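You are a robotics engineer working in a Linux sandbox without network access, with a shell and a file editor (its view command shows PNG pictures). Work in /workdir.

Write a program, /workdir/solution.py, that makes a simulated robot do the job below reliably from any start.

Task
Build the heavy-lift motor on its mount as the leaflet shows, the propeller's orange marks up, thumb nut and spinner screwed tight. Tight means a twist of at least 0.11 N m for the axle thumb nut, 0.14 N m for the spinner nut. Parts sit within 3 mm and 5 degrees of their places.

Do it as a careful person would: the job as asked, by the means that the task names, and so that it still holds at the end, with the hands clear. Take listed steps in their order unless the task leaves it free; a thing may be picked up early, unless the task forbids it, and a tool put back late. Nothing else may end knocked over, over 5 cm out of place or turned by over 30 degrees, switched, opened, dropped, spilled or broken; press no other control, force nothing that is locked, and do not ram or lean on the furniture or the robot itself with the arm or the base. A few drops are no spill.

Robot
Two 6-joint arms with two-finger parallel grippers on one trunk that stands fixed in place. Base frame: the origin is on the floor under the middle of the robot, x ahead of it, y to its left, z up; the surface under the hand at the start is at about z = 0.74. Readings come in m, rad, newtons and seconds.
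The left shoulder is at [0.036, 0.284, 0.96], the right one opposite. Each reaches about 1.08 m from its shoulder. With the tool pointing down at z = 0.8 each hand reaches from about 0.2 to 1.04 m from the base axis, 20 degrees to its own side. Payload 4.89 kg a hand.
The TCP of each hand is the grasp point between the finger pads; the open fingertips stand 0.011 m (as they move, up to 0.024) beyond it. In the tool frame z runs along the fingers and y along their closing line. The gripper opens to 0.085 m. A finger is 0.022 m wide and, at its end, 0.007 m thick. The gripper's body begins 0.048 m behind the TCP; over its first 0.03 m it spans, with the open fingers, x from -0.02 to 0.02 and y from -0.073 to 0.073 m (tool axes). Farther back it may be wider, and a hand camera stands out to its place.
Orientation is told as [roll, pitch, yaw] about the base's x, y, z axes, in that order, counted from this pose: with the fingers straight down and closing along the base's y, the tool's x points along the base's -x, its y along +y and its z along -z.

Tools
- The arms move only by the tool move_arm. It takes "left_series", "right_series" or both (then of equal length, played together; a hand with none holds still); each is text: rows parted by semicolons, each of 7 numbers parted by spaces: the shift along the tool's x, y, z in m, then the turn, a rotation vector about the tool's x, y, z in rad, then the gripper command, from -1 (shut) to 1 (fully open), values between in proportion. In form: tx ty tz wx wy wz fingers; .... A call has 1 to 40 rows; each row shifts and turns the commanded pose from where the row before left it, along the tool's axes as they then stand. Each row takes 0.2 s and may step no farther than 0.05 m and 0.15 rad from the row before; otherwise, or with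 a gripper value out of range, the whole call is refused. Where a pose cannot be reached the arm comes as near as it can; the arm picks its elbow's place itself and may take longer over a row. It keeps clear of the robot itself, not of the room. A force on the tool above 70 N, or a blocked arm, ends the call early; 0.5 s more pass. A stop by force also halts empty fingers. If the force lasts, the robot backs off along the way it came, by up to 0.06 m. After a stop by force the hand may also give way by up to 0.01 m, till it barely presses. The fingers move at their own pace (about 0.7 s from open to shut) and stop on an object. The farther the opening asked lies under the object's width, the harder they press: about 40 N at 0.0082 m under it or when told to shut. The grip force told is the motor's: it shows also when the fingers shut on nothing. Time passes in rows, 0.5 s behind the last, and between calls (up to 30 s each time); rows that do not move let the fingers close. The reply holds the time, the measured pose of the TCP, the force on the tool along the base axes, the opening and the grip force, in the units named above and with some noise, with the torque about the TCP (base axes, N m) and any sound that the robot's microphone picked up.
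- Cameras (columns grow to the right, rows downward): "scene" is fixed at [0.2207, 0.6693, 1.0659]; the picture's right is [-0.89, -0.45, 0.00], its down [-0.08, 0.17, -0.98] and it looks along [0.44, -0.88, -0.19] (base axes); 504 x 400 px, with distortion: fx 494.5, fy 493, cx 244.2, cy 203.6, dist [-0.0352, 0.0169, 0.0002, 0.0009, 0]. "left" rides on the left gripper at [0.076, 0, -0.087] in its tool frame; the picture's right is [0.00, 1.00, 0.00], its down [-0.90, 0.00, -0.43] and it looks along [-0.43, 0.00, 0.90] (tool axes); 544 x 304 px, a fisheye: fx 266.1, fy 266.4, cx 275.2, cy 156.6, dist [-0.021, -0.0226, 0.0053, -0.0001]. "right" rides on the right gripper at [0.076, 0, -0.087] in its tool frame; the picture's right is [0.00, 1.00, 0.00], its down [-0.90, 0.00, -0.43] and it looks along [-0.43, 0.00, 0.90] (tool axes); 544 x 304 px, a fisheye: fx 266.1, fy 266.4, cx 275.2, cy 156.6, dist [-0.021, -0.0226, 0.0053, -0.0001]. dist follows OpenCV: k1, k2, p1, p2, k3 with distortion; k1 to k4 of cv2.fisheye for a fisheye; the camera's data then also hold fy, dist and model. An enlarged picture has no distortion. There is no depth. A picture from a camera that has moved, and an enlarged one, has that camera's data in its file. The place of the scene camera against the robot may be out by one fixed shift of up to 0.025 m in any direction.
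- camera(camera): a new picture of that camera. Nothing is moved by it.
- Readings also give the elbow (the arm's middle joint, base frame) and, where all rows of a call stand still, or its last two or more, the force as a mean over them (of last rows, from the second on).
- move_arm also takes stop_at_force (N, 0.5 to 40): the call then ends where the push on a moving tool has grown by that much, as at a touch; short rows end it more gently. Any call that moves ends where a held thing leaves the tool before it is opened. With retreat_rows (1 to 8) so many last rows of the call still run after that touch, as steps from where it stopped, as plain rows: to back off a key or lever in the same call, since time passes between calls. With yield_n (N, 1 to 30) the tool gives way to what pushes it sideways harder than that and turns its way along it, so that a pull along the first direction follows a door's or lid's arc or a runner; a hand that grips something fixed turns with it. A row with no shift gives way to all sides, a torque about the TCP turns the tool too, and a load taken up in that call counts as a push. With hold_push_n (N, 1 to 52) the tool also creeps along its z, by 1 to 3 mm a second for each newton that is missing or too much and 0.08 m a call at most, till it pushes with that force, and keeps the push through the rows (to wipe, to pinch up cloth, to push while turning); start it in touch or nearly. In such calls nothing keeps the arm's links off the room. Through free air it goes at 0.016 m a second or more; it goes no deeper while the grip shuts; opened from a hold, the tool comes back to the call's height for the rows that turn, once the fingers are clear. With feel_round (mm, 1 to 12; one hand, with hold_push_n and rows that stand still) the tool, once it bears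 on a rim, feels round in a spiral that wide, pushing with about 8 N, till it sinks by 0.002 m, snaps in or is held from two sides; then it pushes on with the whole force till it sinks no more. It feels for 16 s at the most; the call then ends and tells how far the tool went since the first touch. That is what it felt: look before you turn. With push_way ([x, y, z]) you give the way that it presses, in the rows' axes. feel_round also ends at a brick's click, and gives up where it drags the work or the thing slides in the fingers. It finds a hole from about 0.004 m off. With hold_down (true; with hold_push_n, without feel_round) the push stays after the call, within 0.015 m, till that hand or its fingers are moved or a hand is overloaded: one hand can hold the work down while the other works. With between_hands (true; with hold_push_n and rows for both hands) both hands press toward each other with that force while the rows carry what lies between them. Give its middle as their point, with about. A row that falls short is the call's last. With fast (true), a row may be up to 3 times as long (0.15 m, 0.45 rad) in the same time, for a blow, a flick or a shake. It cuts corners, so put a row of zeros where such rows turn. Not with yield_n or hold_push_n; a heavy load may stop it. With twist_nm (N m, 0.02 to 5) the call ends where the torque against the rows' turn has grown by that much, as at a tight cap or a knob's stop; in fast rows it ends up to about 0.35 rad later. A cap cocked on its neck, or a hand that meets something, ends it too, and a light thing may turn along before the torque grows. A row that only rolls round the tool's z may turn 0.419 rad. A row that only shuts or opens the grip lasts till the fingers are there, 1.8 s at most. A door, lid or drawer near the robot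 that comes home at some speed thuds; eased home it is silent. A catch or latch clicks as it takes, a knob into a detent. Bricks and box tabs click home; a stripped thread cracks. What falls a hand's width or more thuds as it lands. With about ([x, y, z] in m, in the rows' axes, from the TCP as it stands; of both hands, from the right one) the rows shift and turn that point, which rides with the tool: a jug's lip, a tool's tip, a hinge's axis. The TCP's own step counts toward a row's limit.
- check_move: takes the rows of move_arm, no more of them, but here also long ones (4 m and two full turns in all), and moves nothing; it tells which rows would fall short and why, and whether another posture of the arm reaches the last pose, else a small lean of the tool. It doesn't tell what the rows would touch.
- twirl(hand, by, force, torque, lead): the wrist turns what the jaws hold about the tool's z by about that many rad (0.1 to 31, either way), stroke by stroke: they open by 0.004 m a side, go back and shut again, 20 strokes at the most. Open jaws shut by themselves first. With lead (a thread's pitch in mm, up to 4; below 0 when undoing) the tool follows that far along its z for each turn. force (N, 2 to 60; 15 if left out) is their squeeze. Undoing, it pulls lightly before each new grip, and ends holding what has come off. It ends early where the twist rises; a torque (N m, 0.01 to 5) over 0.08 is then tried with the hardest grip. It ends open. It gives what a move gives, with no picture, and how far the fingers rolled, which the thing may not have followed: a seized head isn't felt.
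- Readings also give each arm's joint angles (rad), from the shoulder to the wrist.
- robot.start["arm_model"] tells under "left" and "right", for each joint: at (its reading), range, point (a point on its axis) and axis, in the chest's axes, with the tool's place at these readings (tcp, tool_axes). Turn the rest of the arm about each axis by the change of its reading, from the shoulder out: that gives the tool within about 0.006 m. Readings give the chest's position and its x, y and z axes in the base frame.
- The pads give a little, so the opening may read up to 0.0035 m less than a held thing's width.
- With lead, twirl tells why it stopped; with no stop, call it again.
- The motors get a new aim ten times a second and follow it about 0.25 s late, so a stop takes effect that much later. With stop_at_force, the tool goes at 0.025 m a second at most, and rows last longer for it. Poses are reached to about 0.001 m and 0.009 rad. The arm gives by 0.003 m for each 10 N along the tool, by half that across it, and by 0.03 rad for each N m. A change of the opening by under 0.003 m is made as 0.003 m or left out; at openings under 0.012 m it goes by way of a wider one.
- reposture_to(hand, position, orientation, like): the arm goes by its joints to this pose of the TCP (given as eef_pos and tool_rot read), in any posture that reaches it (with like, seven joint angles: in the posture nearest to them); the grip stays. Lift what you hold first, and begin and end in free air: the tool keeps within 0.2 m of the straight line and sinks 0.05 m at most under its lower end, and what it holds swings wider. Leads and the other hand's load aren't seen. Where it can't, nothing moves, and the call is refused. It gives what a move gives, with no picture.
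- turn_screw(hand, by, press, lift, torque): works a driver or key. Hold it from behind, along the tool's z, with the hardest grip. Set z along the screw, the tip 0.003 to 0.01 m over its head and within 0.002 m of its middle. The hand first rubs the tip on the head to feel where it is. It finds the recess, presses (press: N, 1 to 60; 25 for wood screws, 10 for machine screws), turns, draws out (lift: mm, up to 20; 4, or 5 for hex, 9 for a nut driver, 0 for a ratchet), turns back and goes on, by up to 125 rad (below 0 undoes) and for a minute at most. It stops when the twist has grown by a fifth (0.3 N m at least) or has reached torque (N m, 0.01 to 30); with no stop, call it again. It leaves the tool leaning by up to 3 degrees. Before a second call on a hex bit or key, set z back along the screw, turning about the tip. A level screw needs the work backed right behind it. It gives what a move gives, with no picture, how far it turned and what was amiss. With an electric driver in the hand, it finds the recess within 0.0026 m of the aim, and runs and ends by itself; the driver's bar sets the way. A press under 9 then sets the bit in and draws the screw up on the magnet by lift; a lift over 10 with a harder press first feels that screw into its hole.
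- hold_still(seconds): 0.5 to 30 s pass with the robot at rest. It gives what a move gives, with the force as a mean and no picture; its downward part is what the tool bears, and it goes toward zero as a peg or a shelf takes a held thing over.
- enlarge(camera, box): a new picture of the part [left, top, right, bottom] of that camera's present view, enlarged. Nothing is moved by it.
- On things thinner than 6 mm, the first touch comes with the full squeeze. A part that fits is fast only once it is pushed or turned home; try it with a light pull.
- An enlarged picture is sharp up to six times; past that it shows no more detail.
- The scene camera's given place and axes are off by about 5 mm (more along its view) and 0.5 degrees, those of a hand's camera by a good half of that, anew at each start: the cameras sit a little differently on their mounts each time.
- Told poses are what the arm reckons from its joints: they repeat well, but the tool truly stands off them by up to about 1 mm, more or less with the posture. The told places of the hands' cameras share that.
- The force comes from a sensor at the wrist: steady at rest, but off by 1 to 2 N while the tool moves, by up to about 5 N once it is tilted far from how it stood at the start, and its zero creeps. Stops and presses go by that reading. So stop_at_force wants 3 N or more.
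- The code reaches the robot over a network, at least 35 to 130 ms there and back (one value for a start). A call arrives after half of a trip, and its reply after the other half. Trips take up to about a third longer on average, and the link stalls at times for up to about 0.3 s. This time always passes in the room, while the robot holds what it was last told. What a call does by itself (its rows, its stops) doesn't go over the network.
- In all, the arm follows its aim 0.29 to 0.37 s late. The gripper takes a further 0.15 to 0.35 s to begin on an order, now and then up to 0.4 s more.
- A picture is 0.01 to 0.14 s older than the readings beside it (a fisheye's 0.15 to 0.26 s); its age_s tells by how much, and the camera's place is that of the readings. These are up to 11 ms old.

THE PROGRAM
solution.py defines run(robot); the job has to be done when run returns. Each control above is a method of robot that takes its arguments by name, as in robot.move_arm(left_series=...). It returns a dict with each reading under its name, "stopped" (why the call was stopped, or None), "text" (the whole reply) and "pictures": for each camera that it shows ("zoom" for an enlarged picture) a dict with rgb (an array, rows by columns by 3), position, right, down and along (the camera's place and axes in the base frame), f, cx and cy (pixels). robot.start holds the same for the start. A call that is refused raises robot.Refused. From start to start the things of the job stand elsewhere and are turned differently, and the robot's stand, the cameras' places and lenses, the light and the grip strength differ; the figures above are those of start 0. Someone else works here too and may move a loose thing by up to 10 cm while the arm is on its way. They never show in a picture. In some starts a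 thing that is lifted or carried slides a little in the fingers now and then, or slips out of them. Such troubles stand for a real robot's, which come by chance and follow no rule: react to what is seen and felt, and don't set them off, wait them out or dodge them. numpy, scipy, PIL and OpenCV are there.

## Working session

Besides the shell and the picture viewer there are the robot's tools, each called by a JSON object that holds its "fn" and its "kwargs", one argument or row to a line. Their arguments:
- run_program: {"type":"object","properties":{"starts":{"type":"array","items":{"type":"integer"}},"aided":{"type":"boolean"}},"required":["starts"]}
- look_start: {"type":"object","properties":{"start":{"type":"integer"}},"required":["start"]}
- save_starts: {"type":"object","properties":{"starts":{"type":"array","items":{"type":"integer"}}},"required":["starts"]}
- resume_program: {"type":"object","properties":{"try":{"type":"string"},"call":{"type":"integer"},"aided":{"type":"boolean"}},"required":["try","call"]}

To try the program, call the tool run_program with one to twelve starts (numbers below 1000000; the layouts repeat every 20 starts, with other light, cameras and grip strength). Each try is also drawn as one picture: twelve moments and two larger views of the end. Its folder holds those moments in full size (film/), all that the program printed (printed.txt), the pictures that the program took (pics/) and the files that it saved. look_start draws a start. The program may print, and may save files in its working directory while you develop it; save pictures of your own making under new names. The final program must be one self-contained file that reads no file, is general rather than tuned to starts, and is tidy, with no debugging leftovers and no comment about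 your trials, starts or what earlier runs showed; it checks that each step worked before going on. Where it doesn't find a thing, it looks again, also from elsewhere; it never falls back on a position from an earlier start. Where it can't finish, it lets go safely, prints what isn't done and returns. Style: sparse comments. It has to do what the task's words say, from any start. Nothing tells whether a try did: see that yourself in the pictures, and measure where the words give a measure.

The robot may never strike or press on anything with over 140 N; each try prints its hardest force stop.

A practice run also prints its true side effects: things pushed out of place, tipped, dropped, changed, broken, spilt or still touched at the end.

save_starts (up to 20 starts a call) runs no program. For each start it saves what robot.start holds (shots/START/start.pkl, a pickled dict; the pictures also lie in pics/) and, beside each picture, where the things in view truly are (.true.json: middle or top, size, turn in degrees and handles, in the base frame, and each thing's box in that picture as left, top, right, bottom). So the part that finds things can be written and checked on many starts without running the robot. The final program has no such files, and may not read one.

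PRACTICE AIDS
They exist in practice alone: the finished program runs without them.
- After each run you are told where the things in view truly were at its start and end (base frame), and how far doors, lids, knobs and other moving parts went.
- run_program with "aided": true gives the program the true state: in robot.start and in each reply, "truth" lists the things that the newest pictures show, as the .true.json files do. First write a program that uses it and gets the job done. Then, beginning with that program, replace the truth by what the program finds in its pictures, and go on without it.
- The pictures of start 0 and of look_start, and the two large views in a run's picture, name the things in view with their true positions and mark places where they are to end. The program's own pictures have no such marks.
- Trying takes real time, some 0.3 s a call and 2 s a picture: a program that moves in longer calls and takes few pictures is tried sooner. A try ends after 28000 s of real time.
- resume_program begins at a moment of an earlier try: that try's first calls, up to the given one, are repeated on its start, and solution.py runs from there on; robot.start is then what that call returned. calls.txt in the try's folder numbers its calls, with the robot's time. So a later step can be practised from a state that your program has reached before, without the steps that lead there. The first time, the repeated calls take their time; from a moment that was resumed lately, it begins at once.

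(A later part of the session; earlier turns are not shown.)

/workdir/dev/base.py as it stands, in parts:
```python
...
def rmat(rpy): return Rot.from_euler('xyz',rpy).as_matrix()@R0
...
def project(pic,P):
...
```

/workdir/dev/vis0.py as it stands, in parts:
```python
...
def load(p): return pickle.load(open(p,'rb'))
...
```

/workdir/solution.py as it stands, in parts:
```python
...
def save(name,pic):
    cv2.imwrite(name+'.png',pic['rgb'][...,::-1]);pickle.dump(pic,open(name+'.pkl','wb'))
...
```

```bash
cd /workdir; head -c 2200 runs/009_start1/printed.txt; python3 -c "
import cv2,numpy as np,glob
d='runs/009_start1/'
a=cv2.imread(d+'scene.png');b=cv2.imread(d+'side.png')[::-1,::-1];c=cv2.imread(d+'side2.png')[::-1,::-1]
cv2.imwrite('dev/v.png',cv2.convertScaleAbs(np.hstack([cv2.resize(a,(608,608)),np.vstack([b,c])]),alpha=1.5))
"
```

```text
a 378.0 ([0.4196, 0.0999, 1.0001], [0.002, -0.504, 0.0], [-0.5, -1.3, -0.9], [0.13, -0.15, 0.14], 0.0851, 0.1) ([0.6251, -0.1303, 0.8785], [0.005, -0.005, 0.0], [-0.1, 2.0, 0.0], [-0.25, 0.01, 0.0], 0.0348, 21.1) None
b 380.3 ([0.5368, -0.13, 0.9098], [-0.002, -1.096, 0.0], [0.0, -2.8, -2.1], [0.19, -0.31, 0.46], 0.0851, 0.1) ([0.6251, -0.1305, 0.8785], [0.007, -0.006, 0.0], [-0.5, 2.2, -0.2], [-0.26, -0.09, -0.02], 0.0348, 21.4) None
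c 381.5 ([0.5549, -0.1302, 0.8408], [-0.004, -1.098, 0.0], [-0.8, -3.5, -2.4], [0.23, -0.42, 0.54], 0.0851, 0.1) ([0.625, -0.1305, 0.8785], [0.005, -0.005, 0.0], [-0.9, 2.4, -0.1], [-0.29, -0.07, -0.01], 0.0348, 21.1) None
d 385.2 ([0.6177, -0.1305, 0.8094], [-0.004, -1.098, 0.0], [-0.5, -4.0, -1.9], [0.24, -0.32, 0.58], 0.0851, 0.0) ([0.625, -0.1305, 0.8785], [0.005, -0.005, 0.0], [-0.2, 1.9, 0.0], [-0.23, 0.0, -0.01], 0.0348, 20.7) None
time: 385.2
left_eef_pos: [0.6177, -0.1305, 0.8094]
left_tool_rot: [-0.004, -1.098, 0.0]
left_force: [-0.5, -4.0, -1.9]
left_torque: [0.24, -0.32, 0.58]
left_finger_gap: 0.0851
left_grip_force: 0.0
left_joint angles: [0.806, 1.047, 0.0, 1.539, 3.524, 2.265, 0.442]
left_elbow: [0.31, 0.1501, 1.1721]
right_eef_pos: [0.625, -0.1305, 0.8785]
right_tool_rot: [0.005, -0.005, 0.0]
right_force: [-0.2, 1.9, 0.0]
right_torque: [-0.23, 0.0, -0.01]
right_finger_gap: 0.0348
right_grip_force: 20.7
right_joint angles: [0.26, 0.473, 0.0, 1.689, 2.169, 1.567, 0.258]
right_elbow: [0.245, -0.364, 1.3382]
left joints allow a turn about the tool's z of: [3.491, -2.618]
chest position: [0.0, -0.0, 0.9601]
chest axes: [[1.0, 0.0, 0.0], [0.0, 1.0, 0.0], [0.0, 0.0, 1.0]]
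e 387.2 ([0.6176, -0.13, 0.8096], [0.0, -1.098, -0.002], [-0.8, -3.6, -1.6], [0.25, -0.31, 0.59], 0.0568, 21.1) ([0.6251, -0.1306, 0.8788], [0.003, -0.007, 0.0], [0.2, 0.9, 0.2], [-0.29, -0.05, -0.01], 0.0348, 20.6) None
tw 454.0 ([0.6176, -0.1301, 0.8096], [0.0, -1.098, -0.002], [-0.3, -4.0, -1.7], [0.25, -0.32, 0.6], 0.0568, 20.3) ([0.6248, -0.1306, 0.8754], [0.007, -0.005, -2.442], [-0.8, 1.5, 0.3], [-0.2, -0.13, 0.0], 0.0519, 0.0) None
fingers rolled: 18.151
strokes: 7
[('rotor bell', [0.625, -0.13, 0.822], [0.794, 0.851], 73.0, 0), ('two-blade propel
```

View /workdir/dev/v.png

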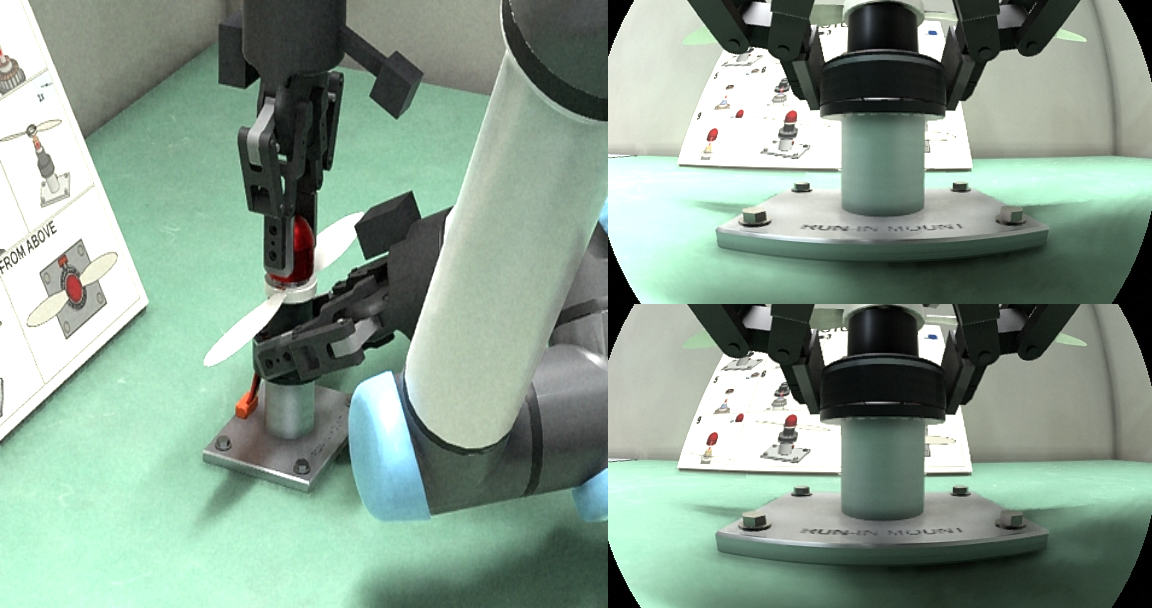

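```bash
cd /workdir
cat > dev/kin.py <<'E'
import pickle,numpy as np
from scipy.spatial.transform import Rotation as Rot
from scipy.optimize import least_squares
from base import rmat
s=pickle.load(open('../shots/1/start.pkl','rb'))
def fk(side,q):
    m=s['arm_model'][side];R=np.eye(3);t=np.array([0,0,0.96]);pts=[];ax=[]
    for a0,p,a,qi in zip(m['at'],m['point'],m['axis'],q):
        p=np.array(p);pts.append(R@p+t);ax.append(R@np.array(a))
        Q=Rot.from_rotvec(np.array(a)*(qi-a0)).as_matrix();t=t+R@(p-Q@p);R=R@Q
    return R@np.array(m['tcp'])+t,R@np.array(m['tool_axes']).T,pts,ax
def ik(side,p,R,q0):
    def f(q):
        a,B,_,_=fk(side,np.insert(q,2,0));return np.r_[a-p,0.3*Rot.from_matrix(B@R.T).as_rotvec()]
    r=least_squares(f,np.delete(q0,2));return np.insert(r.x,2,0),np.linalg.norm(r.fun)
if __name__=='__main__':
    np.set_printoptions(precision=3,suppress=True,linewidth=200)
    print(fk('left',[0.806,1.047,0,1.539,3.524,2.265,0.442])[2])
    for M in [(0.6,-0.14),(0.6,0.12),(0.74,-0.14),(0.74,0.12)]:
        for az in [-80,-60,-40,-20,0,20]:
            R=rmat([0,-1.1,np.radians(az)]);p=np.r_[M,0.805]-R[:,2]*0.008
            q=np.array(s['arm_model']['left']['at'])
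            for k in np.linspace(0,1,6): q,e=ik('left',p+[0,0,0.2*(1-k)],rmat([0,-1.1*k,np.radians(az)]),q)
            _,_,pts,ax=fk('left',q);print(M,az,q,'%.3f'%e,'w1',pts[4],'w2',pts[5],'elbow',pts[3])
E
cd dev; python3 kin.py
```

```text
[array([0.06, 0.42, 0.96]), array([-0.04 ,  0.325,  0.96 ]), array([-0.04 ,  0.325,  0.96 ]), array([0.31 , 0.15 , 1.172]), array([0.453, 0.   , 0.839]), array([ 0.361, -0.087,  0.839]), array([ 0.491, -0.131,  0.875])]
(0.6, -0.14) -80 [ 0.374  0.971  0.     1.721  3.489  0.707 -0.639] 0.000 w1 [0.543 0.223 0.847] w2 [0.496 0.105 0.847] elbow [0.384 0.285 1.2  ]
(0.6, -0.14) -60 [ 0.468  0.978  0.     1.788  3.791  1.062 -0.288] 0.000 w1 [0.5   0.19  0.833] w2 [0.442 0.076 0.833] elbow [0.371 0.255 1.197]
(0.6, -0.14) -40 [ 0.603  0.985  0.     1.789  3.872  1.486 -0.043] 0.000 w1 [0.464 0.134 0.829] w2 [0.392 0.029 0.829] elbow [0.348 0.214 1.195]
(0.6, -0.14) -20 [0.741 1.007 0.    1.706 3.78  1.918 0.185] 0.000 w1 [0.441 0.062 0.831] w2 [ 0.355 -0.031  0.831] elbow [0.32  0.173 1.187]
(0.6, -0.14) 0 [0.846 1.04  0.    1.56  3.517 2.301 0.473] 0.000 w1 [ 0.432 -0.01   0.839] w2 [ 0.337 -0.094  0.839] elbow [0.298 0.141 1.175]
(0.6, -0.14) 20 [0.903 1.057 0.    1.396 3.004 2.58  0.943] 0.000 w1 [ 0.438 -0.071  0.866] w2 [ 0.338 -0.149  0.866] elbow [0.284 0.125 1.169]
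(0.6, 0.12) -80 [-0.108  0.715  0.     2.137  2.982  0.475 -1.424] 0.000 w1 [0.449 0.455 0.905] w2 [0.463 0.329 0.905] elbow [0.338 0.443 1.281]
(0.6, 0.12) -60 [-0.064  0.84   0.     2.227  3.785  0.646 -0.741] 0.000 w1 [0.405 0.435 0.853] w2 [0.413 0.308 0.853] elbow [0.376 0.433 1.243]
(0.6, 0.12) -40 [ 0.061  0.895  0.     2.264  4.166  1.012 -0.324] 0.000 w1 [0.384 0.393 0.834] w2 [0.376 0.267 0.834] elbow [0.391 0.393 1.226]
(0.6, 0.12) -20 [ 0.253  0.909  0.     2.245  4.252  1.485 -0.044] 0.000 w1 [0.378 0.331 0.829] w2 [0.347 0.208 0.829] elbow [0.383 0.329 1.221]
(0.6, 0.12) 0 [0.446 0.906 0.    2.154 4.118 1.965 0.213] 0.000 w1 [0.388 0.256 0.831] w2 [0.333 0.141 0.831] elbow [0.359 0.269 1.222]
(0.6, 0.12) 20 [0.579 0.898 0.    2.024 3.789 2.365 0.545] 0.000 w1 [0.406 0.186 0.842] w2 [0.336 0.079 0.842] elbow [0.334 0.232 1.225]
(0.74, -0.14) -80 [ 0.303  2.362  0.    -1.308  1.788  0.657 -0.72 ] 0.000 w1 [0.668 0.223 0.851] w2 [0.63  0.102 0.851] elbow [0.343 0.324 0.658]
(0.74, -0.14) -60 [ 0.374  1.102  0.     1.414  3.509  0.982 -0.347] 0.000 w1 [0.624 0.191 0.835] w2 [0.578 0.073 0.835] elbow [0.41  0.275 1.152]
(0.74, -0.14) -40 [ 0.481  1.096  0.     1.449  3.636  1.377 -0.1  ] 0.000 w1 [0.587 0.137 0.83 ] w2 [0.528 0.025 0.83 ] elbow [0.392 0.239 1.154]
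(0.74, -0.14) -20 [0.599 1.119 0.    1.387 3.594 1.793 0.115] 0.000 w1 [0.564 0.067 0.83 ] w2 [ 0.492 -0.038  0.83 ] elbow [0.372 0.199 1.145]
(0.74, -0.14) 0 [0.7   1.171 0.    1.233 3.388 2.182 0.365] 0.000 w1 [ 0.557 -0.007  0.835] w2 [ 0.475 -0.104  0.835] elbow [0.355 0.163 1.125]
(0.74, -0.14) 20 [0.764 1.233 0.    1.023 2.971 2.497 0.744] 0.000 w1 [ 0.564 -0.072  0.853] w2 [ 0.476 -0.164  0.853] elbow [0.345 0.138 1.101]
(0.74, 0.12) -80 [-0.084  0.873  0.     1.709  2.758  0.479 -1.373] 0.000 w1 [0.593 0.458 0.901] w2 [0.603 0.331 0.901] elbow [0.385 0.44  1.233]
(0.74, 0.12) -60 [-0.048  0.929  0.     1.825  3.487  0.656 -0.722] 0.000 w1 [0.548 0.436 0.851] w2 [0.554 0.309 0.851] elbow [0.4   0.429 1.214]
(0.74, 0.12) -40 [ 0.044  0.947  0.     1.892  3.84   0.998 -0.334] 0.000 w1 [0.521 0.392 0.834] w2 [0.515 0.266 0.834] elbow [0.404 0.398 1.208]
(0.74, 0.12) -20 [ 0.184  0.955  0.     1.9    3.949  1.424 -0.075] 0.000 w1 [0.509 0.329 0.829] w2 [0.486 0.205 0.829] elbow [0.4   0.35  1.205]
(0.74, 0.12) 0 [0.333 0.972 0.    1.827 3.876 1.867 0.156] 0.000 w1 [0.514 0.256 0.83 ] w2 [0.472 0.136 0.83 ] elbow [0.389 0.299 1.199]
(0.74, 0.12) 20 [0.45  0.998 0.    1.691 3.63  2.264 0.436] 0.000 w1 [0.533 0.184 0.838] w2 [0.478 0.069 0.838] elbow [0.379 0.258 1.19 ]
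```

{"fn": "save_starts", "kwargs": {
  "starts": [20,21,22,23,24,25,26,27,28,29,30,31,32,33,34,35,36,37,38,39]
}}

```text
shots/20: start.pkl, pics/000_scene.true.json, pics/000_right.true.json, pics/000_left.true.json
shots/21: start.pkl, pics/000_scene.true.json, pics/000_right.true.json, pics/000_left.true.json
shots/22: start.pkl, pics/000_scene.true.json, pics/000_right.true.json, pics/000_left.true.json
shots/23: start.pkl, pics/000_scene.true.json, pics/000_right.true.json, pics/000_left.true.json
shots/24: start.pkl, pics/000_scene.true.json, pics/000_right.true.json, pics/000_left.true.json
shots/25: start.pkl, pics/000_scene.true.json, pics/000_right.true.json, pics/000_left.true.json
shots/26: start.pkl, pics/000_scene.true.json, pics/000_right.true.json, pics/000_left.true.json
shots/27: start.pkl, pics/000_scene.true.json, pics/000_right.true.json, pics/000_left.true.json
shots/28: start.pkl, pics/000_scene.true.json, pics/000_right.true.json, pics/000_left.true.json
shots/29: start.pkl, pics/000_scene.true.json, pics/000_right.true.json, pics/000_left.true.json
shots/30: start.pkl, pics/000_scene.true.json, pics/000_right.true.json, pics/000_left.true.json
shots/31: start.pkl, pics/000_scene.true.json, pics/000_right.true.json, pics/000_left.true.json
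shots/32: start.pkl, pics/000_scene.true.json, pics/000_right.true.json, pics/000_left.true.json
shots/33: start.pkl, pics/000_scene.true.json, pics/000_right.true.json, pics/000_left.true.json
shots/34: start.pkl, pics/000_scene.true.json, pics/000_right.true.json, pics/000_left.true.json
shots/35: start.pkl, pics/000_scene.true.json, pics/000_right.true.json, pics/000_left.true.json
shots/36: start.pkl, pics/000_scene.true.json, pics/000_right.true.json, pics/000_left.true.json
shots/37: start.pkl, pics/000_scene.true.json, pics/000_right.true.json, pics/000_left.true.json
shots/38: start.pkl, pics/000_scene.true.json, pics/000_right.true.json, pics/000_left.true.json
shots/39: start.pkl, pics/000_scene.true.json, pics/000_right.true.json, pics/000_left.true.json
```

```bash
cd /workdir; python3 - <<'E'
import json,pickle
def T(s):
    T={}
    for cam in ['scene','left','right']:
        for t in json.load(open(f'shots/{s}/pics/000_{cam}.true.json'))['things']:
            T[(t['name'],tuple(t['centre']))]=t
    return T
for s in range(20):
    a,b=T(s),T(s+20);d=pickle.load(open(f'shots/{s+20}/start.pkl','rb'));e=pickle.load(open(f'shots/{s}/start.pkl','rb'))
    print(s,set(a)^set(b),d['left_eef_pos']==e['left_eef_pos'],round(d['pictures']['left']['f']),round(d['pictures']['right']['f']),d['pictures']['left']['cy'],d['pictures']['left']['rgb'].shape)
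E
python3 - <<'E'
import pickle,numpy as np,sys
sys.path.insert(0,'/workdir/dev')
from base import rmat
for s in [0,1,2,3,22,23,24]:
    d=pickle.load(open(f'/workdir/shots/{s}/start.pkl','rb'))
    for side in('left','right'):
        R=rmat(d[side+'_tool_rot']);p=d['pictures'][side]
        print(s,np.round(R.T@(p['position']-d[side+'_eef_pos']),4),np.round(R.T@p['along'],3),np.round(R.T@p['right'],3),p['f'],p['cx'],p['cy'],p['dist'])
E
```

```text
0 {('leaflet', (0.926, -0.006, 0.873))} False 266 266 156.6 (304, 544, 3)
1 {('spinner nut', (0.569, -0.037, 0.758)), ('spinner nut', (0.569, -0.038, 0.758)), ('wound stator', (0.759, -0.188, 0.747)), ('wound stator', (0.759, -0.189, 0.747))} False 266 266 156.6 (304, 544, 3)
2 set() False 266 266 156.6 (304, 544, 3)
3 {('leaflet', (0.935, 0.024, 0.873))} False 266 266 156.6 (304, 544, 3)
4 set() False 266 266 156.6 (304, 544, 3)
5 set() False 266 266 156.6 (304, 544, 3)
6 {('leaflet', (0.961, -0.109, 0.873))} False 266 266 156.6 (304, 544, 3)
7 set() False 266 266 156.6 (304, 544, 3)
8 set() False 266 266 156.6 (304, 544, 3)
9 set() False 266 266 156.6 (304, 544, 3)
10 {('ball bearing', (0.759, 0.221, 0.744)), ('spinner nut', (0.572, -0.161, 0.758)), ('ball bearing', (0.76, 0.22, 0.744)), ('spinner nut', (0.571, -0.161, 0.758)), ('rotor bell', (0.733, -0.144, 0.769)), ('rotor bell', (0.734, -0.144, 0.769))} False 266 266 156.6 (304, 544, 3)
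11 {('leaflet', (0.929, 0.02, 0.873))} False 266 266 156.6 (304, 544, 3)
12 {('leaflet', (0.921, -0.059, 0.873))} False 266 266 156.6 (304, 544, 3)
13 set() False 266 266 156.6 (304, 544, 3)
14 set() False 266 266 156.6 (304, 544, 3)
15 {('leaflet', (0.926, 0.092, 0.873))} False 266 266 156.6 (304, 544, 3)
16 set() False 266 266 156.6 (304, 544, 3)
17 {('ball bearing', (0.822, 0.198, 0.744)), ('two-blade propeller', (0.724, -0.466, 0.744)), ('two-blade propeller', (0.723, -0.466, 0.744)), ('ball bearing', (0.821, 0.199, 0.744))} False 266 266 156.6 (304, 544, 3)
18 {('two-blade propeller', (0.569, -0.466, 0.744)), ('ball bearing', (0.436, 0.119, 0.744)), ('ball bearing', (0.436, 0.118, 0.744)), ('two-blade propeller', (0.569, -0.465, 0.744))} False 266 266 156.6 (304, 544, 3)
19 set() False 266 266 156.6 (304, 544, 3)
0 [ 0.0765  0.0002 -0.0873] [-0.431  0.     0.902] [-0.001  1.    -0.001] 266.1 275.2 156.6 [-0.021  -0.0226  0.0053 -0.0001]
0 [ 0.077   0.0002 -0.0866] [-0.431 -0.     0.902] [-0.001  1.     0.   ] 266.1 275.2 156.6 [-0.021  -0.0226  0.0053 -0.0001]
1 [ 0.076   0.0003 -0.0872] [-0.43  -0.     0.903] [-0.002  1.    -0.   ] 266.1 275.2 156.6 [-0.021  -0.0226  0.0053 -0.0001]
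1 [ 0.0761  0.0002 -0.0868] [-0.43  -0.002  0.903] [-0.001  1.     0.001] 266.1 275.2 156.6 [-0.021  -0.0226  0.0053 -0.0001]
2 [ 0.0767  0.0003 -0.0872] [-0.43   0.001  0.903] [ 0.     1.    -0.001] 266.1 275.2 156.6 [-0.021  -0.0226  0.0053 -0.0001]
2 [ 0.077  -0.0001 -0.0873] [-0.43   0.001  0.903] [ 0.001  1.    -0.001] 266.1 275.2 156.6 [-0.021  -0.0226  0.0053 -0.0001]
3 [ 0.0764  0.0003 -0.0871] [-0.431 -0.002  0.902] [-0.001  1.     0.001] 266.1 275.2 156.6 [-0.021  -0.0226  0.0053 -0.0001]
3 [ 0.077   0.0003 -0.0871] [-0.43  -0.002  0.903] [-0.001  1.     0.001] 266.1 275.2 156.6 [-0.021  -0.0226  0.0053 -0.0001]
22 [ 0.0765 -0.0003 -0.0873] [-0.432 -0.     0.902] [-0.002  1.    -0.   ] 266.1 275.2 156.6 [-0.021  -0.0226  0.0053 -0.0001]
22 [ 0.0762 -0.0009 -0.087 ] [-0.431  0.     0.902] [-0.002  1.    -0.001] 266.1 275.2 156.6 [-0.021  -0.0226  0.0053 -0.0001]
23 [ 0.0763  0.     -0.0872] [-0.432 -0.001  0.902] [0.    1.    0.001] 266.1 275.2 156.6 [-0.021  -0.0226  0.0053 -0.0001]
23 [ 0.0767 -0.0004 -0.087 ] [-0.432 -0.001  0.902] [-0.     1.     0.001] 266.1 275.2 156.6 [-0.021  -0.0226  0.0053 -0.0001]
24 [ 0.0768  0.0002 -0.0873] [-0.43  -0.001  0.903] [-0.     1.     0.001] 266.1 275.2 156.6 [-0.021  -0.0226  0.0053 -0.0001]
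24 [ 0.0774  0.0003 -0.0866] [-0.431 -0.001  0.903] [-0.  1.  0.] 266.1 275.2 156.6 [-0.021  -0.0226  0.0053 -0.0001]
```

```bash
cd /workdir
cd dev; cat > col.py <<'E'
import pickle,json,numpy as np,cv2
from base import project
def norm(rgb):
    a=rgb.astype(np.float32);g=(a[...,1]>1.12*a[...,0])&(a[...,1]>50)&(a[...,1]>a[...,2])
    t=np.median(a[g],0);return a*np.array([100,150,125],np.float32)/t,t
rows={}
for s in range(40):
    d=pickle.load(open(f'../shots/{s}/start.pkl','rb'))
    for c in('left','right'):
        p=d['pictures'][c];a,t=norm(p['rgb'])
        if c=='left':print(s,t,end='; ')
        for th in json.load(open(f'../shots/{s}/pics/000_{c}.true.json'))['things']:
            if th['name']=='leaflet':continue
            u,v=project(p,th['centre'])[0]
            if not(120<u<430 and 20<v<190):continue
            h=min(th['size'][0],0.06)*0.9;g=np.linspace(-h,h,48);X,Y=np.meshgrid(g,g,indexing='ij')
            uv=project(p,np.c_[X.ravel(),Y.ravel(),0*X.ravel()]+th['centre']).astype(np.float32).reshape(48,48,2)
            rows.setdefault(th['name'],[]).append(cv2.remap(a,uv[...,0],uv[...,1],cv2.INTER_LINEAR))
out=[np.hstack((v*30)[:len(v):max(1,len(v)//26)][:26] if len(v)>=26 else (v*30)[:26]) for k,v in rows.items()]
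cv2.imwrite('v.png',np.vstack(out)[...,::-1].clip(0,255).astype(np.uint8))
E
python3 col.py
```

```text
0 [106. 140. 126.]; 1 [136. 176. 155.]; 2 [108. 137. 121.]; 3 [113. 135. 109.]; 4 [121. 153. 130.]; 5 [124. 159. 133.]; 6 [101. 130. 110.]; 7 [111. 148. 128.]; 8 [118. 152. 127.]; 9 [119. 154. 128.]; 10 [101. 133. 112.]; 11 [110. 140. 112.]; 12 [116. 145. 117.]; 13 [109. 130. 105.]; 14 [100. 124. 102.]; 15 [ 94. 121. 101.]; 16 [115. 151. 131.]; 17 [121. 156. 135.]; 18 [123. 161. 138.]; 19 [110. 138. 115.]; 20 [107. 128.  98.]; 21 [100. 128. 103.]; 22 [ 91. 121. 106.]; 23 [133. 169. 144.]; 24 [ 99. 124. 103.]; 25 [107. 138. 117.]; 26 [103. 135. 114.]; 27 [100. 125. 102.]; 28 [107. 138. 117.]; 29 [104. 136. 115.]; 30 [ 95. 120.  98.]; 31 [107. 127. 105.]; 32 [110. 138. 117.]; 33 [131. 158. 125.]; 34 [120. 147. 116.]; 35 [116. 142. 113.]; 36 [ 98. 129. 110.]; 37 [138. 176. 150.]; 38 [127. 162. 138.]; 39 [137. 166. 140.]; 
```

View /workdir/dev/v.png

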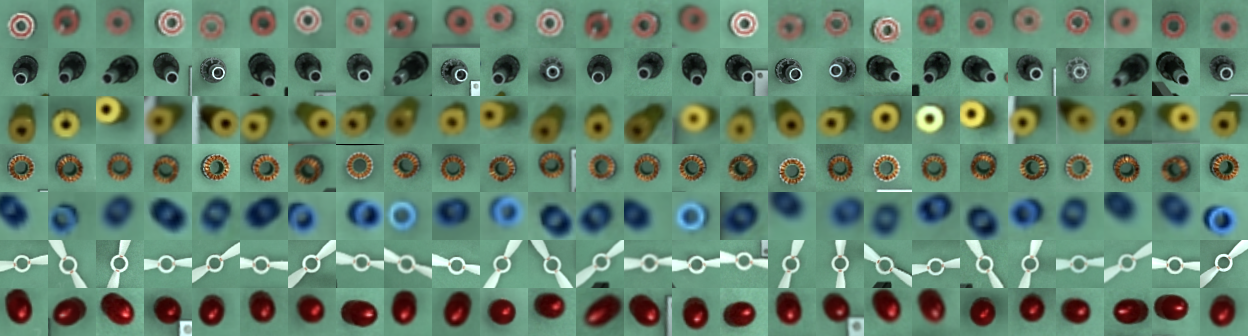

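```bash
mkdir -p /workdir/src; cd /workdir
cat > src/a_vision.py <<'E'
"""Builds the heavy-lift motor on its mount, in the order of the leaflet."""
from dataclasses import dataclass, field

import cv2
import numpy as np
from scipy import ndimage
from scipy.optimize import least_squares
from scipy.spatial.transform import Rotation

MM = 0.001
TABLE = 0.74
UP = np.array([0.0, 0.0, 1.0])
TABLE_COLOUR = np.array([110, 140, 118], np.float32)


def rot(vector):
    return Rotation.from_rotvec(vector).as_matrix()


def unit(v):
    return v / np.maximum(np.linalg.norm(v, axis=-1, keepdims=True), 1e-12)


def wrap(angle, period=2 * np.pi):
    return (angle + period / 2) % period - period / 2


def heading(angle):
    return np.array([np.cos(angle), np.sin(angle), 0.0])


# ---------------------------------------------------------------- shapes

@dataclass
class Shape:
    """A turned part, in mm: its half section, and the edges that it shows in a picture."""
    section: list
    outline: str = None
    rings: tuple = ()  # (cue, radius, height, +1 if the cue is stronger inside)
    solid: np.ndarray = field(init=False)

    def __post_init__(self):
        self.section = np.array(self.section, float)
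        self.radius, self.height = self.section.max(0) * MM
        self.solid = np.zeros((1200, 400), np.uint8)
        cv2.fillPoly(self.solid, [np.round(self.section * 10).astype(np.int32)], 1)

    def blocks(self, points, ways, steps):
        p = (points[:, None] + steps[None, :, None] * ways[:, None]) * 10
        r, z = np.hypot(p[..., 0], p[..., 1]).round().astype(int), p[..., 2].round().astype(int)
        inside = (r < 400) & (z >= 0) & (z < 1200)
        return (inside & (self.solid[z.clip(0, 1199), r.clip(0, 399)] > 0)).any(1)

    def contour(self, eye):
        """Points, tangents and normals where the surface turns away from the eye."""
        sides = unit(np.roll(self.section, -1, 0) - self.section)
        normals = np.c_[sides[:, 1], -sides[:, 0]]
        found = []
        for i, (r, z) in enumerate(self.section):
            if r > 0:
                out = circle(int(5 * r) + 20)
                points = out * r + UP * z
                a, b = (out * n[0] + UP * n[1] for n in (normals[i - 1], normals[i]))
                fa, fb = (((eye - points) * n).sum(1) for n in (a, b))
                normal = unit(a * abs(fb)[:, None] + b * abs(fa)[:, None])
                found.append(np.c_[points, np.cross(UP, out), normal][fa * fb < 0])
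            nr, nz = normals[i]
            cos = (r + nz * (z - eye[2]) / nr) / np.hypot(*eye[:2]) if abs(nr) > 0.05 else 2
            length = np.linalg.norm(self.section[(i + 1) % len(sides)] - (r, z))
            for sign in (-1, 1) if abs(cos) < 1 else ():
                out = heading(np.arctan2(eye[1], eye[0]) + sign * np.arccos(cos))
                along = out * sides[i, 0] + UP * sides[i, 1]
                for s in np.arange(0.7, length, 1.4):
                    found.append(np.r_[out * r + UP * z + along * s, along, out * nr + UP * nz][None])
        found = np.vstack(found)
        beside = found[:, :3] + 0.3 * found[:, 6:]
        return found[~self.blocks(beside, unit(eye - beside), np.arange(-70, 70, 0.7))]

    def edges(self, eye):
        """Visible edges as (cue, rows of point, tangent, way in which the cue falls), in m."""
        eye = eye / MM
        found = [(self.outline, self.contour(eye))] if self.outline else []
        for cue, r, z, sign in self.rings:
            out = circle(72)
            points = out * r + UP * z
            hidden = self.blocks(points, unit(eye - points), np.arange(2.5, 70, 0.7))
            found.append((cue, np.c_[points, np.cross(UP, out), out * sign][~hidden]))
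        return [(cue, np.c_[e[:, :3] * MM, e[:, 3:]]) for cue, e in found if len(e)]


def circle(count):
    a = np.linspace(0, 2 * np.pi, count, endpoint=False)
    return np.c_[np.cos(a), np.sin(a), np.zeros(count)]


def ring_section(bore, radius, height, edge=0.5):
    return [(bore, 0), (radius - edge, 0), (radius, edge), (radius, height - edge),
            (radius - edge, height), (bore, height)]


SHAPES = {
    "mount": Shape([(0, 49), (28.2, 49), (28.5, 49.3), (28.5, 52.7), (28.2, 53), (0, 53)], "dark"),
    "stator": Shape(ring_section(11.3, 24, 12.5), None, [("red", 14.4, 13.2, -1), ("red", 22.3, 12.3, 1)]),
    "bearing": Shape(ring_section(5.1, 13, 8), None, [("red", 7.35, 8, -1), ("red", 11, 8, 1)]),
    "spacer": Shape(ring_section(5.2, 8.5, 10), "blue"),
    "bell": Shape([(26, 0), (28.5, 0), (28.5, 15.5), (27.5, 16.5), (17, 16.5), (17, 43.5), (13, 43.5),
                   (13, 56), (12, 57), (10.4, 57), (9.7, 56.3), (9.7, 44), (6, 44), (6, 41), (13.3, 41),
                   (13.3, 15), (26, 15)], "plain", [("dark", 9.7, 56.3, 1)]),
    "nut": Shape([(4.2, 0), (8.5, 0), (9, 0.5), (9, 15), (11, 15), (11.6, 15.6), (11.6, 24.7),
                  (10.8, 25.5), (4.2, 25.5)], "yellow", [("dark", 4.2, 25.5, 1)]),
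    "propeller": Shape(ring_section(13.3, 20, 8), "white"),
    "spinner": Shape([(13.5, 0), (17, 0), (17.5, 0.5), (17.5, 19), (15.8, 25), (10.5, 32.5), (4, 36.2),
                      (0, 37), (0, 22), (13.5, 22)], "red"),
}


# ---------------------------------------------------------------- pictures

class View:
    """A picture, with the camera's place put right by `fix` (turn and shift in its own axes)."""

    def __init__(self, picture, fix, gain=1.0):
        self.picture, self.gain, self.cues = picture, gain, {}
        u, _, v = np.linalg.svd(np.c_[picture["right"], picture["down"], picture["along"]])
        self.axes = u @ v @ rot(fix[:3])
        self.eye = picture["position"] + u @ v @ fix[3:]

    def project(self, points):
        p = self.picture
        x, y, z = ((np.atleast_2d(points) - self.eye) @ self.axes).T
        scale = 1 / np.maximum(z, 1e-6)
        if p.get("model") == "fisheye":
            r = np.maximum(np.hypot(x, y), 1e-9)
            t = np.arctan2(r, z)
            scale = t * np.polyval([*p["dist"][::-1], 1], np.minimum(t, 1.3) ** 2) / r
        return np.c_[p["cx"] + p["f"] * x * scale, p["cy"] + p.get("fy", p["f"]) * y * scale]

    def pixels_per_mm(self, point):
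        return self.picture["f"] * MM / ((point - self.eye) @ self.axes[:, 2])

    def cue(self, name):
        if name not in self.cues:
            rgb = cv2.GaussianBlur(self.picture["rgb"].astype(np.float32), (0, 0), 1.0)
            self.cues[name] = colour_cue(rgb * np.float32(self.gain), name)
        return self.cues[name]


def colour_cue(rgb, name):
    r, g, b = np.moveaxis(rgb, -1, 0)
    total = r + g + b + 30
    if name == "red":
        return np.minimum((r - g) / total, 0.3)
    if name == "blue":
        return np.minimum((b - (r + g) / 2) / total, 0.3)
    if name == "yellow":
        return np.minimum((r - b) / total, 0.25)
    if name == "white":
        return np.sqrt(r / 255)
    if name == "plain":
        return 2 * (r - g) / total - 0.5 * np.sqrt(total / 765)
    return -np.sqrt(total / 765)


def table_gain(picture):
    rgb = picture["rgb"].reshape(-1, 3).astype(np.float32)
    green = (rgb[:, 1] > 1.1 * rgb[:, 0]) & (rgb[:, 1] > rgb[:, 2]) & (rgb[:, 1] > 40)
    return TABLE_COLOUR / np.median(rgb[green], 0) if green.sum() > 500 else np.ones(3)


@dataclass
class Pose:
    """A part's foot and axes, with the share of its edges that a picture bore out."""
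    foot: np.ndarray
    axes: np.ndarray = field(default_factory=lambda: np.eye(3))
    match: float = 0.0

    @property
    def axis(self):
        return self.axes[:, 2]

    @property
    def tilt(self):
        return np.arccos(np.clip(self.axis[2], -1, 1))

    def place(self, points):
        return self.foot + points @ self.axes.T


def expected_edges(view, shape, pose):
    """Yields (cue, points of the part, their pixels, picture normals)."""
    rows, columns = view.picture["rgb"].shape[:2]
    for cue, e in shape.edges((view.eye - pose.foot) @ pose.axes):
        uv, along, out = (view.project(pose.place(e[:, :3] + 1e-4 * d)) for d in (0, e[:, 3:6], e[:, 6:]))
        normal = unit((along - uv)[:, ::-1] * [1, -1])
        normal *= np.sign((normal * (out - uv)).sum(1))[:, None]
        seen = ((uv > 3) & (uv < [columns - 4, rows - 4])).all(1)
        if seen.any():
            yield cue, e[seen, :3], uv[seen], normal[seen]


def measure_edges(view, shape, pose, width):
    """Seeks each expected edge within `width` mm across it: (points, pixels, normals, contrast)."""
    scale = view.pixels_per_mm(pose.foot)
    steps = np.arange(-width - 0.3, width + 0.3, 0.05)
    found = [(np.zeros((0, 3)), np.zeros((0, 2)), np.zeros((0, 2)), np.zeros(0))]
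    for cue, points, uv, normal in expected_edges(view, shape, pose):
        line = uv[:, None] + scale * steps[None, :, None] * normal[:, None]
        values = ndimage.map_coordinates(view.cue(cue), [line[..., 1], line[..., 0]], order=1, mode="nearest")
        fall = -ndimage.gaussian_filter1d(values, 3, axis=1, order=1) / 0.05
        best = (fall * (1 - 0.4 * (steps / steps[0]) ** 2)).argmax(1)
        found.append((points, uv + scale * steps[best, None] * normal, normal, fall[np.arange(len(best)), best]))
    return [np.concatenate(column) for column in zip(*found)]


def best_shift(view, shape, pose, reach):
    """The shift across the view, up to `reach` mm, at which the part's edges fit best."""
    scale = view.pixels_per_mm(pose.foot)
    steps = np.arange(-reach, reach + 0.1, 0.7)
    shifts = np.stack(np.meshgrid(steps, steps), -1).reshape(-1, 2)
    score = np.zeros(len(shifts))
    for cue, _, uv, normal in expected_edges(view, shape, pose):
        soft = cv2.GaussianBlur(view.cue(cue), (0, 0), 0.6 * scale)
        dv, du = (np.pad(d * scale, 1) for d in np.gradient(soft))
        at = (uv[None, ::2] + scale * shifts[:, None] + 1.5).astype(int)
        u, v = at[..., 0].clip(0, du.shape[1] - 1), at[..., 1].clip(0, du.shape[0] - 1)
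        score += (-du[v, u] * normal[::2, 0] - dv[v, u] * normal[::2, 1]).clip(-0.02, 0.05).sum(1)
    return view.axes[:, :2] @ shifts[score.argmax()] * MM


def fit(view, shape, pose, freedom, reach=0):
    """Fits a part to a picture. `freedom` has a row (shift, turn) of usual size for each way it may be off."""
    freedom = np.array(freedom, float)
    middle = UP * shape.height / 2

    def moved(x):
        shift, turn = np.split(x @ freedom, 2)
        axes = rot(turn) @ pose.axes
        return Pose(pose.place(middle) + shift - axes @ middle, axes)

    def solve(x, points, pixels, normals, spread):
        def errors(x):
            off = view.project(moved(x).place(points)) - pixels
            return np.r_[(off * normals).sum(1) / (scale * spread), x / np.sqrt(0.1 + 0.1 * spread)]
        return least_squares(errors, x, loss=robust(len(points))).x

    x = np.zeros(len(freedom))
    scale = view.pixels_per_mm(pose.foot)
    if reach:
        shift = best_shift(view, shape, pose, reach)
        edges = [(p, view.project(pose.place(p) + shift), n) for _, p, _, n in expected_edges(view, shape, pose)]
        if edges:
            x = solve(x, *map(np.concatenate, zip(*edges)), 0.3)
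    for width in (2.0, 1.3, 0.8, 0.5):
        points, pixels, normals, contrast = measure_edges(view, shape, moved(x), width)
        clear = contrast > 0.025
        if clear.sum() < 12:
            return moved(x)
        x = solve(x, points[clear], pixels[clear], normals[clear], width / 4)
    result = moved(x)
    points, pixels, normals, contrast = measure_edges(view, shape, result, 1.5)
    off = ((view.project(result.place(points)) - pixels) * normals).sum(1) / scale
    result.match = ((abs(off) < 0.45) & (contrast > 0.04)).sum() / max(len(off), 40)
    return result


def robust(count):
    """Cauchy loss for the first `count` errors, plain squares for the others."""
    def loss(z):
        rho = np.array([z, np.ones_like(z), np.zeros_like(z)])
        e = z[:count]
        rho[:, :count] = np.log1p(e), 1 / (1 + e), -1 / (1 + e) ** 2
        return rho
    return loss


def shifts(x, y, z):
    return [np.r_[row, 0, 0, 0] for row in np.diag([x, y, z]) * MM]


def turn_about(axis, angle):
    return [np.r_[0, 0, 0, np.asarray(axis) * angle]]


def calibrate(pictures, centre):
    """Finds the camera's error and the axle's place from pictures of the mount's dark disc."""
    disc, seen = SHAPES["mount"], []
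    for picture in pictures:
        view = View(picture, np.zeros(6))
        pose = fit(view, disc, Pose(np.r_[centre, TABLE]), shifts(10, 10, 10), reach=14)
        if pose.match > 0.5:
            points, pixels, normals, contrast = measure_edges(view, disc, pose, 0.5)
            seen.append((picture, *(a[contrast > 0.04] for a in (points, pixels, normals))))
    if len(seen) < max(len(pictures) - 1, 4):
        return None

    def errors(x):
        rows = []
        for picture, points, pixels, normals in seen:
            view, foot = View(picture, x[:6]), np.r_[x[6:], TABLE]
            rows.append(((view.project(points + foot) - pixels) * normals).sum(1) / view.pixels_per_mm(foot))
        return np.r_[np.concatenate(rows) / 0.3, x[:3] / 0.002, x[3:6] / 0.002]

    x = least_squares(errors, np.r_[np.zeros(6), centre], x_scale=MM).x
    result = least_squares(errors, x, x_scale=MM, loss=robust(len(errors(x)) - 6))
    return (result.x[:6], result.x[6:]) if np.median(abs(result.fun)) < 1 else None


# ---------------------------------------------------------------- survey

@dataclass
class Find:
    kind: str
    xy: np.ndarray
    weight: float
    yaw: float = 0.0


class Plan:
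    """A picture laid flat on the table, 1 mm a pixel."""
    FINGERS = np.array([(215, 304), (250, 185), (300, 185), (335, 304)], np.int32)

    def __init__(self, view, middle, half=0.5, height=0.006):
        self.view, self.height, self.corner = view, height, np.asarray(middle) - half
        steps = np.arange(0, 2 * half, MM)
        xy = np.stack(np.meshgrid(steps, steps, indexing="ij"), -1).reshape(-1, 2) + self.corner
        uv = view.project(np.c_[xy, np.full(len(xy), TABLE + height)])
        uv = uv.astype(np.float32).reshape(len(steps), -1, 2)
        rgb = view.picture["rgb"]
        usable = np.ones(rgb.shape[:2], np.uint8)
        if view.picture.get("model") == "fisheye":
            v, u = np.indices(usable.shape)
            usable[np.hypot(u - view.picture["cx"], v - view.picture["cy"]) > 0.95 * view.picture["f"]] = 0
            usable[240:] = 0
            cv2.fillPoly(usable, [self.FINGERS], 0)
        self.seen = cv2.remap(usable, uv, None, cv2.INTER_NEAREST) > 0
        self.rgb = cv2.remap(rgb.astype(np.float32), uv, None, cv2.INTER_LINEAR) * np.float32(view.gain)
        green = self.seen & (colour_cue(self.rgb, "red") < -0.04)
        self.table = np.dstack([smooth(self.rgb[..., i] * green) + 1e-3 * TABLE_COLOUR[i] for i in range(3)])
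        self.table /= smooth(green.astype(np.float32))[..., None] + 1e-3
        self.even = self.rgb * TABLE_COLOUR / self.table
        self.red = colour_cue(self.even, "red")
        self.light = self.even.sum(2) / TABLE_COLOUR.sum()
        self.other = self.seen & ((self.red > -0.038) | (self.light < 0.35))

    def where(self, mask, origin=(0, 0), height=None):
        """The middle of a patch, taken as lying at that height."""
        xy = self.corner + (np.argwhere(mask).mean(0) + origin) * MM
        eye = self.view.eye
        return xy if height is None else eye[:2] + (xy - eye[:2]) * (eye[2] - TABLE - height) / (eye[2] - TABLE - self.height)

    def weight(self, xy):
        return 1 / (0.02 + np.sum((xy - self.view.eye[:2]) ** 2))

    def patches(self, mask, least, most):
        labels, _ = ndimage.label(mask)
        for i, box in enumerate(ndimage.find_objects(labels), 1):
            if least <= (labels[box] == i).sum() <= most:
                box = tuple(slice(max(s.start - 20, 0), s.stop + 20) for s in box)
                yield box, (box[0].start, box[1].start), labels[box] == i

    def stands_free(self, box, patch):
        around = grow(patch, 16) & ~grow(patch, 9)
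        return self.seen[box][around].mean() > 0.85 and self.other[box][around].mean() < 0.55

    def finds(self):
        found = []

        def add(kind, patch, origin, height, yaw=0.0):
            xy = self.where(patch, origin, height)
            found.append(Find(kind, xy, self.weight(xy), yaw))

        bulk = opened(ndimage.binary_fill_holes(self.other), 38)
        for box, origin, patch in self.patches(bulk, 9000, 24000):
            if self.stands_free(box, patch):
                add("mount", patch, origin, 0.012)

        r, g, b = np.moveaxis(self.even, -1, 0)
        total = r + g + b + 30
        yellow = (g - b) / total
        warm = self.seen & ((self.red > 0.025) | ((yellow > 0.15) & (self.red > -0.03)))
        for box, origin, patch in self.patches(ndimage.binary_fill_holes(closed(warm, 2)), 150, 3200):
            inner = patch & warm[box]
            if not self.stands_free(box, patch):
                continue
            if np.median(self.red[box][inner]) > 0.27 and patch.sum() > 600:
                add("spinner", patch, origin, 0.017)
            elif np.median((yellow - self.red)[box][inner]) > 0.07:
                add("nut", patch, origin, 0.016)
            elif patch.sum() > 1000:
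                add("stator", patch, origin, 0.012)
            elif np.median(yellow[box][inner]) < 0.06:
                add("bearing", patch, origin, 0.008)

        for box, origin, patch in self.patches(self.seen & (colour_cue(self.even, "blue") > 0.09), 100, 800):
            if self.stands_free(box, patch):
                add("spacer", patch, origin, 0.006)

        dark = closed(self.other & (self.light < 0.75) & ~warm, 3)
        for box, origin, patch in self.patches(opened(ndimage.binary_fill_holes(dark), 14), 2000, 7000):
            if self.stands_free(box, patch) and warm[box][patch].mean() < 0.1:
                add("bell", patch, origin, 0.022)

        white = self.other & (self.light > 1.0) & (abs(self.red) < 0.03) & ~grow(bulk, 4)
        for box, origin, patch in self.patches(closed(white, 2), 2500, 8000):
            centre, (a, c), angle = cv2.minAreaRect(np.argwhere(patch).astype(np.float32))
            if 225 < max(a, c) < 275 and min(a, c) < 60:
                xy = self.corner + np.add(centre, origin) * MM
                found.append(Find("propeller", xy, self.weight(xy), np.radians(angle) + (np.pi / 2) * (c > a)))
        return found


def smooth(a):
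    small = cv2.GaussianBlur(cv2.resize(a, None, fx=0.1, fy=0.1, interpolation=cv2.INTER_AREA), (0, 0), 4)
    return cv2.resize(small, a.shape[::-1])


def grow(mask, radius):
    return cv2.distanceTransform((~mask).astype(np.uint8), cv2.DIST_L2, 5) <= radius


def opened(mask, radius):
    return grow(~grow(~mask, radius), radius)


def closed(mask, radius):
    return ~grow(~grow(mask, radius), radius)
E
cat > dev/t_fit.py <<'E'
import sys;sys.path.insert(0,'../src')
from a_vision import *
import pickle,time
np.set_printoptions(precision=2,suppress=True,linewidth=200)
def load(p): return pickle.load(open(p,'rb'))
def draw(view,shape,pose,size=400):
    im=cv2.convertScaleAbs(view.picture['rgb'][...,::-1],alpha=1.3)
    for cue,p,uv,n in expected_edges(view,shape,pose):
        for u,v in uv: cv2.circle(im,(int(u*8),int(v*8)),10,(255,0,255),-1,cv2.LINE_AA,3)
    cv2.putText(im,'%.2f'%pose.match,(5,30),0,1,(0,255,255),2)
    return cv2.resize(im,(size,size),interpolation=cv2.INTER_AREA)
if __name__=='__main__':
    P=[load('../runs/006_start1/cal%d.pkl'%i) for i in range(13)]
    for idx in [range(10),[0,2,4,5,7,9],[1,2,3,6,7,8]]:
        t=time.time();fix,M=calibrate([P[i] for i in idx],np.array([0.621,-0.134]));print(fix*1000,M*1000,time.time()-t)
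    fix,M=calibrate(P[:10],np.array([0.621,-0.134]));np.save('fix1.npy',fix)
    I=[]
    for i,k,c in [(0,'stator',(0.759,-0.188)),(3,'bearing',(0.532,-0.24)),(2,'spacer',(0.571,0.07)),(4,'bell',(0.748,0.016)),(5,'propeller',(0.816,-0.363)),(6,'nut',(0.544,0.194)),(7,'spinner',(0.569,-0.037))]:
        for w in('top','side'):
            v=View(load('../runs/005_start1/part%d_%s.pkl'%(i,w)),fix);t=time.time()
            p=fit(v,SHAPES[k],Pose(np.r_[c,TABLE]+[0.005,-0.004,0]),shifts(20,20,3),reach=10)
            print(k,w,(p.foot-np.r_[c,TABLE])*1000,'%.2f'%p.match,'%.2fs'%(time.time()-t));I.append(draw(v,SHAPES[k],p,360))
    I.append(I[0]*0)
    cv2.imwrite('v.png',np.vstack([np.hstack(I[i*5:i*5+5]) for i in range(3)]))
E
cd dev; python3 t_fit.py
```

```text
[ 0.52  7.66  4.31  1.9  -1.12  6.72] [ 624.9  -130.34] 0.5996608734130859
[-0.57  7.14  3.76  2.05 -1.33  6.69] [ 624.87 -130.42] 0.3576946258544922
[ 1.43  8.52  4.69  1.71 -0.85  6.57] [ 624.95 -130.28] 0.35262155532836914
stator top [-0.38 -0.99  1.07] 0.76 0.06s
stator side [-0.48 -1.35  0.04] 0.85 0.05s
bearing top [0.03 0.1  0.45] 1.00 0.05s
bearing side [-0.41 -0.34 -0.12] 1.00 0.04s
spacer top [ 0.56 -0.55  0.71] 0.82 0.04s
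spacer side [-0.36 -0.46  0.24] 1.00 0.05s
bell top [-0.27 -0.52  0.23] 0.73 0.18s
bell side [-0.64 -0.76 -0.07] 0.71 0.14s
propeller top [-0.36 -0.07  0.97] 0.84 0.07s
propeller side [-0.7  -0.08  0.05] 0.55 0.06s
nut top [-1.01 -0.59  3.67] 0.92 0.09s
nut side [-0.87 -0.48  0.24] 1.00 0.08s
spinner top [-0.11 -1.05  1.88] 0.82 0.08s
spinner side [-0.72 -1.08  0.47] 0.91 0.08s
```

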